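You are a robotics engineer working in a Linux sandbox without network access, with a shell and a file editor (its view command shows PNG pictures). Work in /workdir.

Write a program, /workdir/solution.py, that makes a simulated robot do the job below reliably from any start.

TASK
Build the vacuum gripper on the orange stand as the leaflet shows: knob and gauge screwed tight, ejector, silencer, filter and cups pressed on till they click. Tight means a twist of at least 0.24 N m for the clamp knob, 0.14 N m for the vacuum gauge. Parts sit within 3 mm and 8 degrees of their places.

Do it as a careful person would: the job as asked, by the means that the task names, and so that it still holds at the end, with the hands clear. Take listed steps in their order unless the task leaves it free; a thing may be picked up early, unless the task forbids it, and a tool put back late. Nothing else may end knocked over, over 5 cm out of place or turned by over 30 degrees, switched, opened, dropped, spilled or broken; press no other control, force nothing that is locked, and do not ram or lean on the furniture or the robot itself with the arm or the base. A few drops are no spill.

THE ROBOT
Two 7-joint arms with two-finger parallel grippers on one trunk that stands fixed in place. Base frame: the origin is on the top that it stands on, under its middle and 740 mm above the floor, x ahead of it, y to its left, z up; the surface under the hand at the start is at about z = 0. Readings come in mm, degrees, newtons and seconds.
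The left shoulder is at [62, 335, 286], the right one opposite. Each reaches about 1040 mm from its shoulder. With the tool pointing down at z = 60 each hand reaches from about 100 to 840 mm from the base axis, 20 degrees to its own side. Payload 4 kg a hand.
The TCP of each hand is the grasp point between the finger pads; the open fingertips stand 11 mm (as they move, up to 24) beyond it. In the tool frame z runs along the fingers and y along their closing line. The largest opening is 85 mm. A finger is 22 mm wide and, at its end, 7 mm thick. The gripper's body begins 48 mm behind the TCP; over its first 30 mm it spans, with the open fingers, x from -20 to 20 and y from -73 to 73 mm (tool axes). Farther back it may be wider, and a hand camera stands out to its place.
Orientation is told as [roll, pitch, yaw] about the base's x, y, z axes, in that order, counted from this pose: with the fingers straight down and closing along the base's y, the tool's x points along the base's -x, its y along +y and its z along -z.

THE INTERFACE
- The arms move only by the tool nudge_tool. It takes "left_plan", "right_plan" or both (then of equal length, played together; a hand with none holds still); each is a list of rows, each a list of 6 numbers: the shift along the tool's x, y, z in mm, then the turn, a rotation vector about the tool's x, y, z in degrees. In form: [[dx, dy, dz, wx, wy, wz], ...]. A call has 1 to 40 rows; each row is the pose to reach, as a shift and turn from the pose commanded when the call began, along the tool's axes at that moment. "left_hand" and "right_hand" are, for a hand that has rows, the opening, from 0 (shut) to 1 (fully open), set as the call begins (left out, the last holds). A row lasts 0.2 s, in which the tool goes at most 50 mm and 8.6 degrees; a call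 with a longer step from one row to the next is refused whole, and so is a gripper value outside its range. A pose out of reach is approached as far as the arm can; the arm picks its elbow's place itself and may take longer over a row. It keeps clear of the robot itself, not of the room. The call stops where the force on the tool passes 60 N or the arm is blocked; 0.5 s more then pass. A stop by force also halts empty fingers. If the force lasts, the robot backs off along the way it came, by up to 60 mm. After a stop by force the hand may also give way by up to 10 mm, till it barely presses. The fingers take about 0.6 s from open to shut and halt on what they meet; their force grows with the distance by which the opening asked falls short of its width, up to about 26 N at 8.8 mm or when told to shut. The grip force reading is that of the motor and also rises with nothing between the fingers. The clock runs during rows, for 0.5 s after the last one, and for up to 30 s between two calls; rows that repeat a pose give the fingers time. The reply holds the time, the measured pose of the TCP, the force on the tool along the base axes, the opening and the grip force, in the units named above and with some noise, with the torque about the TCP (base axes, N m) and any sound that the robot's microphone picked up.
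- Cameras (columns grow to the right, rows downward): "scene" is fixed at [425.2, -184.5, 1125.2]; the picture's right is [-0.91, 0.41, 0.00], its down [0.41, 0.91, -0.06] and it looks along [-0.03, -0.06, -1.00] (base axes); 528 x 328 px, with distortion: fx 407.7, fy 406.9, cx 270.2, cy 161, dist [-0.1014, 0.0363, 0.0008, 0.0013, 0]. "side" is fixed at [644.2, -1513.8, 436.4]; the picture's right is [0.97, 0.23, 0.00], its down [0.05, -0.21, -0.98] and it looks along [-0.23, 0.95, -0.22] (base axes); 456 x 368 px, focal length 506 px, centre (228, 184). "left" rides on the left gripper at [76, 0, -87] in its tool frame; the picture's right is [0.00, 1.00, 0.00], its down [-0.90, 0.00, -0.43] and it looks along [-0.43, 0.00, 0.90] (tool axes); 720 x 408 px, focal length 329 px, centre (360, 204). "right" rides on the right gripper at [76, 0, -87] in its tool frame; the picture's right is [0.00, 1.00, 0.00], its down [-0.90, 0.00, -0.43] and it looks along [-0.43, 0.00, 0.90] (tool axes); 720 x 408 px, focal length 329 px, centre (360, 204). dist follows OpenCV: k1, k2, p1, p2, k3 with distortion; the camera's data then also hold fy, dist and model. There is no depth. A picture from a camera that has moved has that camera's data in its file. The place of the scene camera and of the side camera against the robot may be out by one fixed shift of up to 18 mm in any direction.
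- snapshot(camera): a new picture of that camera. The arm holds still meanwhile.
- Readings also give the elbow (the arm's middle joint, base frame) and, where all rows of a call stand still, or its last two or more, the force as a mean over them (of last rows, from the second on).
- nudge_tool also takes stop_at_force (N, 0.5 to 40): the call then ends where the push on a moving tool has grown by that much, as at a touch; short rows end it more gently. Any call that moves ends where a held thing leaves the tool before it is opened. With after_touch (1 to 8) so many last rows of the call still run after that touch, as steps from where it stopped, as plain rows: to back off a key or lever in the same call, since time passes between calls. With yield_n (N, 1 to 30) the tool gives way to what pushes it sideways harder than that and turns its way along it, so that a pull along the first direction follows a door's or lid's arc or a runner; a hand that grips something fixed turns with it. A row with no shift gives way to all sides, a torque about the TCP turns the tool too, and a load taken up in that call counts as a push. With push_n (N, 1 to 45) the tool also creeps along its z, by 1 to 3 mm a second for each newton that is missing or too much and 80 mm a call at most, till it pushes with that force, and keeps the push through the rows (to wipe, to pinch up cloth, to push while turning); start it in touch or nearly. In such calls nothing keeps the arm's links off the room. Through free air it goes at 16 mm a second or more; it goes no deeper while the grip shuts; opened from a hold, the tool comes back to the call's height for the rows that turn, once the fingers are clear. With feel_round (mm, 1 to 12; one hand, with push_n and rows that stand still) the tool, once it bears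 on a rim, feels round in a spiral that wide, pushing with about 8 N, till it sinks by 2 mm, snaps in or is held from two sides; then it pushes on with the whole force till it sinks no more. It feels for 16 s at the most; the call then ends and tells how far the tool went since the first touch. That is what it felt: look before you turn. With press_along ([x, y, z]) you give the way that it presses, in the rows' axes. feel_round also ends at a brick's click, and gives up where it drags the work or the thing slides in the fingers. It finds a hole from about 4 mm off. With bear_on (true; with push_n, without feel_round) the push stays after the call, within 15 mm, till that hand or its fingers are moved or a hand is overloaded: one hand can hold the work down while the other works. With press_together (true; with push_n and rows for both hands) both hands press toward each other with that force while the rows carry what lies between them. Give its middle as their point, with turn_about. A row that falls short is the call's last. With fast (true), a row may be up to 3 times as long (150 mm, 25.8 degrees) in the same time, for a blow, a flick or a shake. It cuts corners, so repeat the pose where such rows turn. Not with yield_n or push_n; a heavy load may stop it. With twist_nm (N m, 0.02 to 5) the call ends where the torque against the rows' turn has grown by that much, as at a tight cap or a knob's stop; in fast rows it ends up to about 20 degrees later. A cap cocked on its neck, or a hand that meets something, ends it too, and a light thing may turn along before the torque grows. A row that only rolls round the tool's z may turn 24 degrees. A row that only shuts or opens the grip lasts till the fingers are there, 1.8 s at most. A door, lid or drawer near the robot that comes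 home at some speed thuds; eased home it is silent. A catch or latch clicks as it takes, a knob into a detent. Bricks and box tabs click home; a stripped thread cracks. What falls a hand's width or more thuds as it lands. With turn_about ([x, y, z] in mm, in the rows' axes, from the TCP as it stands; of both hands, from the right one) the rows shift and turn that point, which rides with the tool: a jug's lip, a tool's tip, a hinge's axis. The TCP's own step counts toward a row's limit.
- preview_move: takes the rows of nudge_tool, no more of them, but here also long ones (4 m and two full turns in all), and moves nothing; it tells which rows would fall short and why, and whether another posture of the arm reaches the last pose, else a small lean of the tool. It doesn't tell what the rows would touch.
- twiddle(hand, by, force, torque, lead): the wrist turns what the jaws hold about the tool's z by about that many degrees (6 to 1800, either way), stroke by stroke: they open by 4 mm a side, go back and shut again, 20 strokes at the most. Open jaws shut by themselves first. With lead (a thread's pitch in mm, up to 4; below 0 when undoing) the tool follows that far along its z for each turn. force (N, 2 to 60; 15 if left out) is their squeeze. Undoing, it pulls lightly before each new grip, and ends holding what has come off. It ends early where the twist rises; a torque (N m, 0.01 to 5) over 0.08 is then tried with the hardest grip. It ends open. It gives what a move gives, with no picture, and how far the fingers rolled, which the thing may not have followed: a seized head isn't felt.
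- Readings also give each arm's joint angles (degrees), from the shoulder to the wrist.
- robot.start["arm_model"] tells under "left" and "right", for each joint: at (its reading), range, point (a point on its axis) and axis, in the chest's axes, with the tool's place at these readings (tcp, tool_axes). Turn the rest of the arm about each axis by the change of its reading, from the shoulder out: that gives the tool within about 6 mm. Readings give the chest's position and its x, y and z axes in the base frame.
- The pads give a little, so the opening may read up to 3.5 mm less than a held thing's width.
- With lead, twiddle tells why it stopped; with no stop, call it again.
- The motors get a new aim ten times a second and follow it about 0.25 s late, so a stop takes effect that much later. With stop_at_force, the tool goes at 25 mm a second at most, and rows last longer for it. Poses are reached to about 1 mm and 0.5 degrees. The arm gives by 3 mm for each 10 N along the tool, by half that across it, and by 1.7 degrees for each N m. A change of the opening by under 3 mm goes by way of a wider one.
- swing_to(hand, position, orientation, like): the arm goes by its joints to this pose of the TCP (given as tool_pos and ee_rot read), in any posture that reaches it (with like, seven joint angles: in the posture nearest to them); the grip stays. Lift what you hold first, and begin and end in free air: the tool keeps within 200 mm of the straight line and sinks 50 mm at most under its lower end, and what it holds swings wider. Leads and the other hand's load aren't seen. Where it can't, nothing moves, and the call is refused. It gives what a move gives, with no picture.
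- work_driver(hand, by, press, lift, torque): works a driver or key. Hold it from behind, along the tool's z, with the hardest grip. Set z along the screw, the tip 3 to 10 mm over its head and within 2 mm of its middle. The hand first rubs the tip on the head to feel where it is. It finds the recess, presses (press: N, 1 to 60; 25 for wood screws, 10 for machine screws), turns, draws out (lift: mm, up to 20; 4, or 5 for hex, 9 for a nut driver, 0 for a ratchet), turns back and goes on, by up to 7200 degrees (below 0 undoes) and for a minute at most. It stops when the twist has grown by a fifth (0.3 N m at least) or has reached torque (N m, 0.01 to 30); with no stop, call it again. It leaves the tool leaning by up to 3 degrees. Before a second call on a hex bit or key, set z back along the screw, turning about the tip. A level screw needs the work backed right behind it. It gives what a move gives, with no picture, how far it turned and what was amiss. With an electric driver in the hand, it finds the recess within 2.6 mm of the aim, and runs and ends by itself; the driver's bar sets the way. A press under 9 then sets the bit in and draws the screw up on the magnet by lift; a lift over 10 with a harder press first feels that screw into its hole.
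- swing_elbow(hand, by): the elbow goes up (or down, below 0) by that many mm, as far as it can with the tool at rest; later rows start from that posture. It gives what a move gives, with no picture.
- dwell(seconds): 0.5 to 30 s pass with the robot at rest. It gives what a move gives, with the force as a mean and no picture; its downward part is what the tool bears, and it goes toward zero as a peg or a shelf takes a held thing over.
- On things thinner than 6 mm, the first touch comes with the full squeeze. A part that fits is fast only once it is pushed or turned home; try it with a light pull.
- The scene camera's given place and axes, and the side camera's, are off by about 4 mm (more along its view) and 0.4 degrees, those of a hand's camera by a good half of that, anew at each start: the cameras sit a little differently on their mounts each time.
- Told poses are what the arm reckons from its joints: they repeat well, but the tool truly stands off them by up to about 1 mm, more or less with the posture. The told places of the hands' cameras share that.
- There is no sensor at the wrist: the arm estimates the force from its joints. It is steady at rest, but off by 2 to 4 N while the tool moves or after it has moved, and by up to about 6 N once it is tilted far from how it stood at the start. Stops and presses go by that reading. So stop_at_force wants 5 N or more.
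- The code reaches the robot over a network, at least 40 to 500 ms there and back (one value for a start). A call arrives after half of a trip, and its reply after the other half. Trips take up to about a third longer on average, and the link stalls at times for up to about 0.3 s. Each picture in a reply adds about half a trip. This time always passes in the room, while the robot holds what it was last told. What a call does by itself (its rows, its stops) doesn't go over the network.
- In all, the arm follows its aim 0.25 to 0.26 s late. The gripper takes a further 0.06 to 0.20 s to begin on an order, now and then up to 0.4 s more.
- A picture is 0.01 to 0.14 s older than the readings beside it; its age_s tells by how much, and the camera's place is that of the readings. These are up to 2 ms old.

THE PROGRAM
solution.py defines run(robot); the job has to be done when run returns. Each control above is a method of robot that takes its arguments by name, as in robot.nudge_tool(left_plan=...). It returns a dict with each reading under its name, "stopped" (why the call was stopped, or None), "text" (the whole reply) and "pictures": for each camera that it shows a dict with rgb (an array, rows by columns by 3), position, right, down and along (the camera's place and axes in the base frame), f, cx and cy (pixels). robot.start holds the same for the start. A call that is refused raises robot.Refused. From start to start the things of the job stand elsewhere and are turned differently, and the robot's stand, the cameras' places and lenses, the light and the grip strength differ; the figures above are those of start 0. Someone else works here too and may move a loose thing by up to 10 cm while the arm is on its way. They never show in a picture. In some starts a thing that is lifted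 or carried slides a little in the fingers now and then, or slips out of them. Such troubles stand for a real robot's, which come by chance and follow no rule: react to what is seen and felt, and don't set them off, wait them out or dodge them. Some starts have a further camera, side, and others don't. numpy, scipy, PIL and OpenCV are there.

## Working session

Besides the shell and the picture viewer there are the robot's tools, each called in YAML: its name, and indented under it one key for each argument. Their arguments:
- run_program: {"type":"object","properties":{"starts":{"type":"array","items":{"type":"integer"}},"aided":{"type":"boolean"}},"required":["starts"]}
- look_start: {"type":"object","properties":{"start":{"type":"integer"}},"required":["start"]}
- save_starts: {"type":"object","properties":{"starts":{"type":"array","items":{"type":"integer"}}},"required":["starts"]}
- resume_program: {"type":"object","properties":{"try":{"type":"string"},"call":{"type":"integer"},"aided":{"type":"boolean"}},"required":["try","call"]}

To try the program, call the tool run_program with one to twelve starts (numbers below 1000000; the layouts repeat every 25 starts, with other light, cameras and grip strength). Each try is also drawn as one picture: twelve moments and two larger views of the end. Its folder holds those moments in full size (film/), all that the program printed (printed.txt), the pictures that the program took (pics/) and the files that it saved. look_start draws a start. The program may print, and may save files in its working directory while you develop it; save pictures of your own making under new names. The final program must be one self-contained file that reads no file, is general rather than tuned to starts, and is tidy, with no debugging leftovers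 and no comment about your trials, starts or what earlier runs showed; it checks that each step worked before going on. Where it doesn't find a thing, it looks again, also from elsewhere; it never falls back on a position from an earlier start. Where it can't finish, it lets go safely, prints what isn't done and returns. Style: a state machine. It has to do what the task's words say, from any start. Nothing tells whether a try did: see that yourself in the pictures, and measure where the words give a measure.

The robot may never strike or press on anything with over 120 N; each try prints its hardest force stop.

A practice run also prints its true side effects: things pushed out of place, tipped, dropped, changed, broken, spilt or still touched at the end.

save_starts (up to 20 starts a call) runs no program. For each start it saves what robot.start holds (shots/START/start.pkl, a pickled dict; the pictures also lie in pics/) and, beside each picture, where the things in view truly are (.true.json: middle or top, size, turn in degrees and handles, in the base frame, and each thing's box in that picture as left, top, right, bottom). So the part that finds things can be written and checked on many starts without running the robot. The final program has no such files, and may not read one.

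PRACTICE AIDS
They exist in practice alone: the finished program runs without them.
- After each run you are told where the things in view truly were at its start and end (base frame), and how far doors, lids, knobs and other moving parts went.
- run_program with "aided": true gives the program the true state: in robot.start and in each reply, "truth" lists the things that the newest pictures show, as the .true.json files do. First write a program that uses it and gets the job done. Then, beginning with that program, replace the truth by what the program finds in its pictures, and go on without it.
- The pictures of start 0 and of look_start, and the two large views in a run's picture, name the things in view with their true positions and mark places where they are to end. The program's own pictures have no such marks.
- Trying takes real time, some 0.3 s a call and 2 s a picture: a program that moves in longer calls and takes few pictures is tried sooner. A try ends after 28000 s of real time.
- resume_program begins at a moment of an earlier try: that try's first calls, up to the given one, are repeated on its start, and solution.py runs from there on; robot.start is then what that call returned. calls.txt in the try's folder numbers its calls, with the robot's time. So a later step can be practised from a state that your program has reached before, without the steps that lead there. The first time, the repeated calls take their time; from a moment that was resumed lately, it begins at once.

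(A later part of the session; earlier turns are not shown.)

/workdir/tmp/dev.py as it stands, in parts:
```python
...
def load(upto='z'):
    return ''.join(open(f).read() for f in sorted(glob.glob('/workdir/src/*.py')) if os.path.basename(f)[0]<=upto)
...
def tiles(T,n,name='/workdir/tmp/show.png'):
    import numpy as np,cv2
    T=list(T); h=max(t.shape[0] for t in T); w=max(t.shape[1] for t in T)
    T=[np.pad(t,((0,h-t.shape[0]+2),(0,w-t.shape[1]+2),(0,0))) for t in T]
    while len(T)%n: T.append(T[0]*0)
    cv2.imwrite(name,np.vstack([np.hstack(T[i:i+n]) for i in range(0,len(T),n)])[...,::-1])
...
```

run_program:
  starts: [100,113,104,116,110,122]

```text
start 100: the program ran to its end; ended at 23 s after 8 calls; force stops 0; side effects: none; picture: runs/013_start100/film.png
truly, at the start (base frame, mm): adapter plate middle [319.0, -409.0, 6.0], turned 28.0 degrees; gripper frame middle [155.0, -92.0, 29.0], turned 5.0 degrees; washer middle [353.0, -322.0, 15.0], turned -41.0 degrees; stem sleeve middle [365.0, -139.0, 26.0], turned 89.0 degrees; stem sleeve middle [343.0, -17.0, 18.0], turned 80.0 degrees; stem sleeve middle [351.0, -195.0, 26.0], turned 156.0 degrees; stem sleeve middle [226.0, 166.0, 18.0], turned -135.0 degrees; clamp knob middle [549.0, -441.0, 8.0], turned 160.0 degrees; vacuum gauge middle [427.0, -374.0, 14.0], turned 57.0 degrees; ejector middle [388.0, -441.0, 17.0], turned 42.0 degrees; silencer middle [223.0, -225.0, 12.0], turned -78.0 degrees; air filter middle [460.0, -239.0, 16.0], turned -180.0 degrees; suction cup middle [566.0, -309.0, 23.0], turned -153.0 degrees; suction cup middle [685.0, -485.0, 14.0], turned 78.0 degrees; suction cup middle [518.0, -161.0, 14.0], turned -29.0 degrees; suction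 cup middle [608.0, -264.0, 23.0], turned 57.0 degrees
truly, at the end (base frame, mm): adapter plate middle [319.0, -409.0, 6.0], turned 28.0 degrees; gripper frame middle [155.0, -92.0, 29.0], turned 5.0 degrees; washer middle [353.0, -322.0, 15.0], turned -41.0 degrees; stem sleeve middle [365.0, -139.0, 26.0], turned 89.0 degrees; stem sleeve middle [343.0, -17.0, 18.0], turned 80.0 degrees; stem sleeve middle [351.0, -195.0, 26.0], turned 156.0 degrees; stem sleeve middle [226.0, 166.0, 18.0], turned -135.0 degrees; clamp knob middle [549.0, -441.0, 8.0], turned 160.0 degrees; vacuum gauge middle [427.0, -374.0, 14.0], turned 57.0 degrees; ejector middle [388.0, -441.0, 17.0], turned 42.0 degrees; silencer middle [223.0, -225.0, 12.0], turned -78.0 degrees; air filter middle [460.0, -239.0, 16.0], turned -180.0 degrees; suction cup middle [566.0, -309.0, 23.0], turned -153.0 degrees; suction cup middle [685.0, -485.0, 14.0], turned 78.0 degrees; suction cup middle [518.0, -161.0, 14.0], turned -29.0 degrees; suction cup middle [608.0, -264.0, 23.0], turned 57.0 degrees
left [264.3 111.2 350.2] [ 45.9  -1.6  -0.7 100.1   0.   81.4 133.3] None 3.2
right [ 327.9 -463.5  349.7] [  13.3   -3.3   38.1  101.2    2.1   81.3 -155.6] None 6.2
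left [270.  100.  349.7] [ 46.3   0.2  -1.1  98.5   0.   81.4 132.6] None 7.1
right [ 270.  -200.2  350.3] [ 3.330e+01 -9.000e+00  1.800e+00  1.066e+02  1.000e-01  8.230e+01
  1.482e+02] None 23.1

start 113: the program ran to its end; ended at 11 s after 8 calls; force stops 0; side effects: none; picture: runs/013_start113/film.png
truly, at the start (base frame, mm): adapter plate middle [233.0, 237.0, 6.0], turned -23.0 degrees; gripper frame middle [494.0, 387.0, 29.0], turned -118.0 degrees; washer middle [196.0, 118.0, 15.0], turned -123.0 degrees; stem sleeve middle [635.0, 214.0, 18.0], turned -87.0 degrees; stem sleeve middle [443.0, 130.0, 18.0], turned -107.0 degrees; stem sleeve middle [675.0, 335.0, 18.0], turned -164.0 degrees; stem sleeve middle [434.0, 61.0, 18.0], turned -124.0 degrees; clamp knob middle [229.0, -177.0, 8.0], turned -108.0 degrees; vacuum gauge middle [350.0, -10.0, 14.0], turned 125.0 degrees; ejector middle [97.0, -241.0, 17.0], turned -158.0 degrees; silencer middle [375.0, 166.0, 12.0], turned -44.0 degrees; air filter middle [32.0, -126.0, 10.0], turned 112.0 degrees; suction cup middle [198.0, -231.0, 14.0], turned -28.0 degrees; suction cup middle [108.0, 78.0, 14.0], turned -149.0 degrees; suction cup middle [392.0, 31.0, 14.0], turned 39.0 degrees; suction cup middle [167.0, -6.0, 23.0], turned 69.0 degrees
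truly, at the end (base frame, mm): adapter plate middle [233.0, 237.0, 6.0], turned -23.0 degrees; gripper frame middle [494.0, 387.0, 29.0], turned -118.0 degrees; washer middle [196.0, 118.0, 15.0], turned -123.0 degrees; stem sleeve middle [635.0, 214.0, 18.0], turned -87.0 degrees; stem sleeve middle [443.0, 130.0, 18.0], turned -107.0 degrees; stem sleeve middle [675.0, 335.0, 18.0], turned -164.0 degrees; stem sleeve middle [434.0, 61.0, 18.0], turned -124.0 degrees; clamp knob middle [229.0, -177.0, 8.0], turned -108.0 degrees; vacuum gauge middle [350.0, -10.0, 14.0], turned 125.0 degrees; ejector middle [97.0, -241.0, 17.0], turned -158.0 degrees; silencer middle [375.0, 166.0, 12.0], turned -44.0 degrees; air filter middle [32.0, -126.0, 10.0], turned 112.0 degrees; suction cup middle [198.0, -231.0, 14.0], turned -28.0 degrees; suction cup middle [108.0, 78.0, 14.0], turned -149.0 degrees; suction cup middle [392.0, 31.0, 14.0], turned 39.0 degrees; suction cup middle [167.0, -6.0, 23.0], turned 69.0 degrees
left [343.2 231.2 349.8] [-14.1  -0.9 -32.2  99.4  -0.5  81.2 162. ] None 2.4
right [ 304.5 -156.7  374.7] [ 12.   -1.6 -22.2  95.5  -0.6  85.7 145.8] None 4.7
left [269.6 100.2 349.6] [ 30.6   0.5 -16.9  98.2   0.2  81.3 132.4] None 8.3
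right [ 270.1 -200.   350.3] [ 31.   -8.7  -0.4 106.4   0.   82.4 148.7] None 10.2

start 104: the program ran to its end; ended at 28 s after 8 calls; force stops 0; side effects: none; picture: runs/013_start104/film.png
truly, at the start (base frame, mm): adapter plate middle [136.0, -196.0, 6.0], turned -82.0 degrees; gripper frame middle [156.0, 61.0, 29.0], turned -69.0 degrees; washer middle [252.0, -187.0, 15.0], turned -96.0 degrees; stem sleeve middle [482.0, 182.0, 18.0], turned 105.0 degrees; stem sleeve middle [355.0, 241.0, 27.0], turned -112.0 degrees; stem sleeve middle [265.0, 293.0, 18.0], turned 163.0 degrees; stem sleeve middle [448.0, -59.0, 18.0], turned 60.0 degrees; clamp knob middle [524.0, -446.0, 8.0], turned -157.0 degrees; vacuum gauge middle [179.0, -490.0, 14.0], turned 5.0 degrees; ejector middle [219.0, -94.0, 17.0], turned -138.0 degrees; silencer middle [416.0, -212.0, 12.0], turned 85.0 degrees; air filter middle [296.0, -272.0, 16.0], turned 8.0 degrees; suction cup middle [405.0, 16.0, 14.0], turned 45.0 degrees; suction cup middle [284.0, -456.0, 14.0], turned -140.0 degrees; suction cup middle [342.0, -194.0, 14.0], turned 122.0 degrees; suction cup middle [172.0, -318.0, 14.0], turned -140.0 degrees
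truly, at the end (base frame, mm): adapter plate middle [136.0, -196.0, 6.0], turned -82.0 degrees; gripper frame middle [156.0, 61.0, 29.0], turned -69.0 degrees; washer middle [252.0, -187.0, 15.0], turned -96.0 degrees; stem sleeve middle [482.0, 182.0, 18.0], turned 105.0 degrees; stem sleeve middle [355.0, 241.0, 27.0], turned -112.0 degrees; stem sleeve middle [265.0, 293.0, 18.0], turned 163.0 degrees; stem sleeve middle [448.0, -59.0, 18.0], turned 60.0 degrees; clamp knob middle [524.0, -446.0, 8.0], turned -157.0 degrees; vacuum gauge middle [179.0, -490.0, 14.0], turned 5.0 degrees; ejector middle [219.0, -94.0, 17.0], turned -138.0 degrees; silencer middle [416.0, -212.0, 12.0], turned 85.0 degrees; air filter middle [296.0, -272.0, 16.0], turned 8.0 degrees; suction cup middle [405.0, 16.0, 14.0], turned 45.0 degrees; suction cup middle [284.0, -456.0, 14.0], turned -140.0 degrees; suction cup middle [342.0, -194.0, 14.0], turned 122.0 degrees; suction cup middle [172.0, -318.0, 14.0], turned -140.0 degrees
left [305.3 157.5 380.3] [ 17.7  -1.6 -16.5  94.6  -0.4  86.9 145.7] None 3.1
right [ 351.6 -400.5  350.3] [  45.7   -5.3   55.2  101.5    4.5   81.4 -171.4] None 6.7
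left [269.7 100.  350.4] [ 24.3   0.7 -23.4  97.9   0.4  81.4 132.2] None 9.0
right [ 270.4 -199.9  350. ] [ 31.3  -8.9  -0.2 106.6   0.   82.1 148.5] None 26.2

start 116: the program ran to its end; ended at 25 s after 8 calls; force stops 0; side effects: none; picture: runs/013_start116/film.png
truly, at the start (base frame, mm): adapter plate middle [258.0, 225.0, 6.0], turned -107.0 degrees; gripper frame middle [364.0, 330.0, 29.0], turned 158.0 degrees; washer middle [203.0, 82.0, 15.0], turned -124.0 degrees; stem sleeve middle [502.0, 443.0, 18.0], turned -146.0 degrees; stem sleeve middle [413.0, 171.0, 18.0], turned -94.0 degrees; stem sleeve middle [342.0, 173.0, 18.0], turned 25.0 degrees; stem sleeve middle [660.0, 216.0, 18.0], turned -60.0 degrees; clamp knob middle [255.0, -148.0, 8.0], turned -18.0 degrees; vacuum gauge middle [111.0, 57.0, 14.0], turned 170.0 degrees; ejector middle [378.0, 60.0, 17.0], turned 148.0 degrees; silencer middle [71.0, -68.0, 12.0], turned 103.0 degrees; air filter middle [91.0, -110.0, 25.0], turned 106.0 degrees; suction cup middle [242.0, 139.0, 14.0], turned -156.0 degrees; suction cup middle [144.0, -18.0, 14.0], turned -9.0 degrees; suction cup middle [87.0, 124.0, 14.0], turned -166.0 degrees; suction cup middle [227.0, -302.0, 14.0], turned -61.0 degrees
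truly, at the end (base frame, mm): adapter plate middle [258.0, 225.0, 6.0], turned -107.0 degrees; gripper frame middle [364.0, 330.0, 29.0], turned 158.0 degrees; washer middle [203.0, 82.0, 15.0], turned -124.0 degrees; stem sleeve middle [502.0, 443.0, 18.0], turned -146.0 degrees; stem sleeve middle [413.0, 171.0, 18.0], turned -94.0 degrees; stem sleeve middle [342.0, 173.0, 18.0], turned 25.0 degrees; stem sleeve middle [660.0, 216.0, 18.0], turned -60.0 degrees; clamp knob middle [255.0, -148.0, 8.0], turned -18.0 degrees; vacuum gauge middle [111.0, 57.0, 14.0], turned 170.0 degrees; ejector middle [378.0, 60.0, 17.0], turned 148.0 degrees; silencer middle [71.0, -68.0, 12.0], turned 103.0 degrees; air filter middle [91.0, -110.0, 25.0], turned 106.0 degrees; suction cup middle [242.0, 139.0, 14.0], turned -156.0 degrees; suction cup middle [144.0, -18.0, 14.0], turned -9.0 degrees; suction cup middle [87.0, 124.0, 14.0], turned -166.0 degrees; suction cup middle [227.0, -302.0, 14.0], turned -61.0 degrees
left [351.2 402.9 349.8] [  59.    -8.1   65.7  101.6    7.3   81.7 -174.5] None 3.2
right [ 278.8 -124.9  349.6] [ 35.2  -1.3  -7.5  99.9  -0.2  81.3 137.4] None 6.2
left [270.2 100.  349.9] [ 6.180e+01 -3.000e-01  1.460e+01  9.890e+01 -1.000e-01  8.140e+01
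  1.325e+02] None 22.6
right [ 270.  -200.1  350.5] [ 30.   -8.9  -1.1 106.5  -0.3  82.3 149. ] None 24.2

start 110: the program ran to its end; ended at 22 s after 8 calls; force stops 0; side effects: none; picture: runs/013_start110/film.png
truly, at the start (base frame, mm): adapter plate middle [388.0, -287.0, 6.0], turned 120.0 degrees; gripper frame middle [213.0, 133.0, 29.0], turned -165.0 degrees; washer middle [249.0, -300.0, 15.0], turned -86.0 degrees; stem sleeve middle [279.0, -72.0, 18.0], turned -112.0 degrees; stem sleeve middle [393.0, -181.0, 26.0], turned 65.0 degrees; stem sleeve middle [213.0, -68.0, 18.0], turned 178.0 degrees; stem sleeve middle [319.0, -232.0, 26.0], turned -110.0 degrees; clamp knob middle [236.0, -157.0, 8.0], turned -73.0 degrees; vacuum gauge middle [331.0, -634.0, 14.0], turned -122.0 degrees; ejector middle [273.0, -234.0, 17.0], turned 104.0 degrees; silencer middle [580.0, -520.0, 12.0], turned 178.0 degrees; air filter middle [179.0, -277.0, 16.0], turned 0.0 degrees; suction cup middle [283.0, -438.0, 14.0], turned -140.0 degrees; suction cup middle [442.0, -187.0, 14.0], turned -153.0 degrees; suction cup middle [148.0, -417.0, 14.0], turned -145.0 degrees; suction cup middle [479.0, -444.0, 14.0], turned 161.0 degrees
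truly, at the end (base frame, mm): adapter plate middle [388.0, -287.0, 6.0], turned 120.0 degrees; gripper frame middle [213.0, 133.0, 29.0], turned -165.0 degrees; washer middle [249.0, -300.0, 15.0], turned -86.0 degrees; stem sleeve middle [279.0, -72.0, 18.0], turned -112.0 degrees; stem sleeve middle [393.0, -181.0, 26.0], turned 65.0 degrees; stem sleeve middle [213.0, -68.0, 18.0], turned 178.0 degrees; stem sleeve middle [319.0, -232.0, 26.0], turned -110.0 degrees; clamp knob middle [236.0, -157.0, 8.0], turned -73.0 degrees; vacuum gauge middle [331.0, -634.0, 14.0], turned -122.0 degrees; ejector middle [273.0, -234.0, 17.0], turned 104.0 degrees; silencer middle [580.0, -520.0, 12.0], turned 178.0 degrees; air filter middle [179.0, -277.0, 16.0], turned 0.0 degrees; suction cup middle [283.0, -438.0, 14.0], turned -140.0 degrees; suction cup middle [442.0, -187.0, 14.0], turned -153.0 degrees; suction cup middle [148.0, -417.0, 14.0], turned -145.0 degrees; suction cup middle [479.0, -444.0, 14.0], turned 161.0 degrees
left [280.2 127.  380.4] [ 43.   -2.    0.5  95.    0.   87.  137.6] None 2.7
right [ 325.  -470.5  360.2] [  13.2   -3.6   39.1   99.4    2.3   83.2 -154.4] None 4.8
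left [269.7  99.9 349.5] [ 4.520e+01  2.000e-01 -2.300e+00  9.850e+01  1.000e-01  8.140e+01
  1.325e+02] None 5.8
right [ 270.3 -200.   350.4] [ 32.6  -8.8   1.1 106.5   0.   82.4 148.3] None 21.8

start 122: the program ran to its end; ended at 24 s after 8 calls; force stops 0; side effects: none; picture: runs/013_start122/film.png
truly, at the start (base frame, mm): adapter plate middle [246.0, -85.0, 6.0], turned -85.0 degrees; gripper frame middle [223.0, 242.0, 29.0], turned 83.0 degrees; washer middle [245.0, -189.0, 15.0], turned -65.0 degrees; stem sleeve middle [428.0, -22.0, 18.0], turned -42.0 degrees; stem sleeve middle [446.0, -122.0, 18.0], turned 20.0 degrees; stem sleeve middle [354.0, -185.0, 18.0], turned -96.0 degrees; stem sleeve middle [388.0, 5.0, 18.0], turned -30.0 degrees; clamp knob middle [321.0, -542.0, 8.0], turned 109.0 degrees; vacuum gauge middle [490.0, -419.0, 14.0], turned -99.0 degrees; ejector middle [461.0, -204.0, 17.0], turned 46.0 degrees; silencer middle [447.0, 23.0, 12.0], turned -44.0 degrees; air filter middle [307.0, -206.0, 16.0], turned 133.0 degrees; suction cup middle [170.0, -59.0, 14.0], turned 172.0 degrees; suction cup middle [288.0, -260.0, 14.0], turned -95.0 degrees; suction cup middle [247.0, -365.0, 14.0], turned 84.0 degrees; suction cup middle [537.0, -284.0, 14.0], turned 64.0 degrees
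truly, at the end (base frame, mm): adapter plate middle [246.0, -85.0, 6.0], turned -85.0 degrees; gripper frame middle [223.0, 242.0, 29.0], turned 83.0 degrees; washer middle [245.0, -189.0, 15.0], turned -65.0 degrees; stem sleeve middle [428.0, -22.0, 18.0], turned -42.0 degrees; stem sleeve middle [446.0, -122.0, 18.0], turned 20.0 degrees; stem sleeve middle [354.0, -185.0, 18.0], turned -96.0 degrees; stem sleeve middle [388.0, 5.0, 18.0], turned -30.0 degrees; clamp knob middle [321.0, -542.0, 8.0], turned 109.0 degrees; vacuum gauge middle [490.0, -419.0, 14.0], turned -99.0 degrees; ejector middle [461.0, -204.0, 17.0], turned 46.0 degrees; silencer middle [447.0, 23.0, 12.0], turned -44.0 degrees; air filter middle [307.0, -206.0, 16.0], turned 133.0 degrees; suction cup middle [170.0, -59.0, 14.0], turned 172.0 degrees; suction cup middle [288.0, -260.0, 14.0], turned -95.0 degrees; suction cup middle [247.0, -365.0, 14.0], turned 84.0 degrees; suction cup middle [537.0, -284.0, 14.0], turned 64.0 degrees
left [300.1 150.6 380.4] [ 29.8  -1.8  -6.3  94.8  -0.2  87.  143.8] None 2.6
right [ 356.7 -374.6  350.6] [  44.1   -4.5   49.5  101.3    3.5   81.4 -175.1] None 5.2
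left [270.   99.3 349.9] [ 35.2   0.6 -12.4  98.1   0.2  81.5 132.4] None 6.7
right [ 270.  -199.8  350. ] [ 3.200e+01 -8.800e+00  4.000e-01  1.065e+02  1.000e-01  8.230e+01
  1.484e+02] None 23.7
```

```bash
cd /workdir; cat >> tmp/dev.py <<'E'
def logs(run):
    out={}
    for d in sorted(glob.glob(f'/workdir/runs/{run}_start*')):
        if os.path.exists(d+'/log.pkl'): out[int(d.split('start')[1])]=pickle.load(open(d+'/log.pkl','rb'))
    return out
E
cat > tmp/v2.py <<'E'
from dev import *
L=logs('013'); T=[]
for s in (100,113,110):
    for e in L[s]['log']: T.append(e['pic']['rgb'])
tiles(T,2)
E
python3 tmp/v2.py; ls -la --time-style=full-iso runs/013*/log.pkl
```

```text
-rw-r--r-- 1 agent agent 4555789 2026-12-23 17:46:00.104305928 +0000 runs/013_start100/log.pkl
-rw-r--r-- 1 agent agent 4555801 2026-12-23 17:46:01.138145216 +0000 runs/013_start104/log.pkl
-rw-r--r-- 1 agent agent 4555791 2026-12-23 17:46:18.957410582 +0000 runs/013_start110/log.pkl
-rw-r--r-- 1 agent agent 4555796 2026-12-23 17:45:49.052305462 +0000 runs/013_start113/log.pkl
-rw-r--r-- 1 agent agent 4555807 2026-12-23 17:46:04.216556138 +0000 runs/013_start116/log.pkl
-rw-r--r-- 1 agent agent 4555793 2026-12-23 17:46:21.879602812 +0000 runs/013_start122/log.pkl
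```

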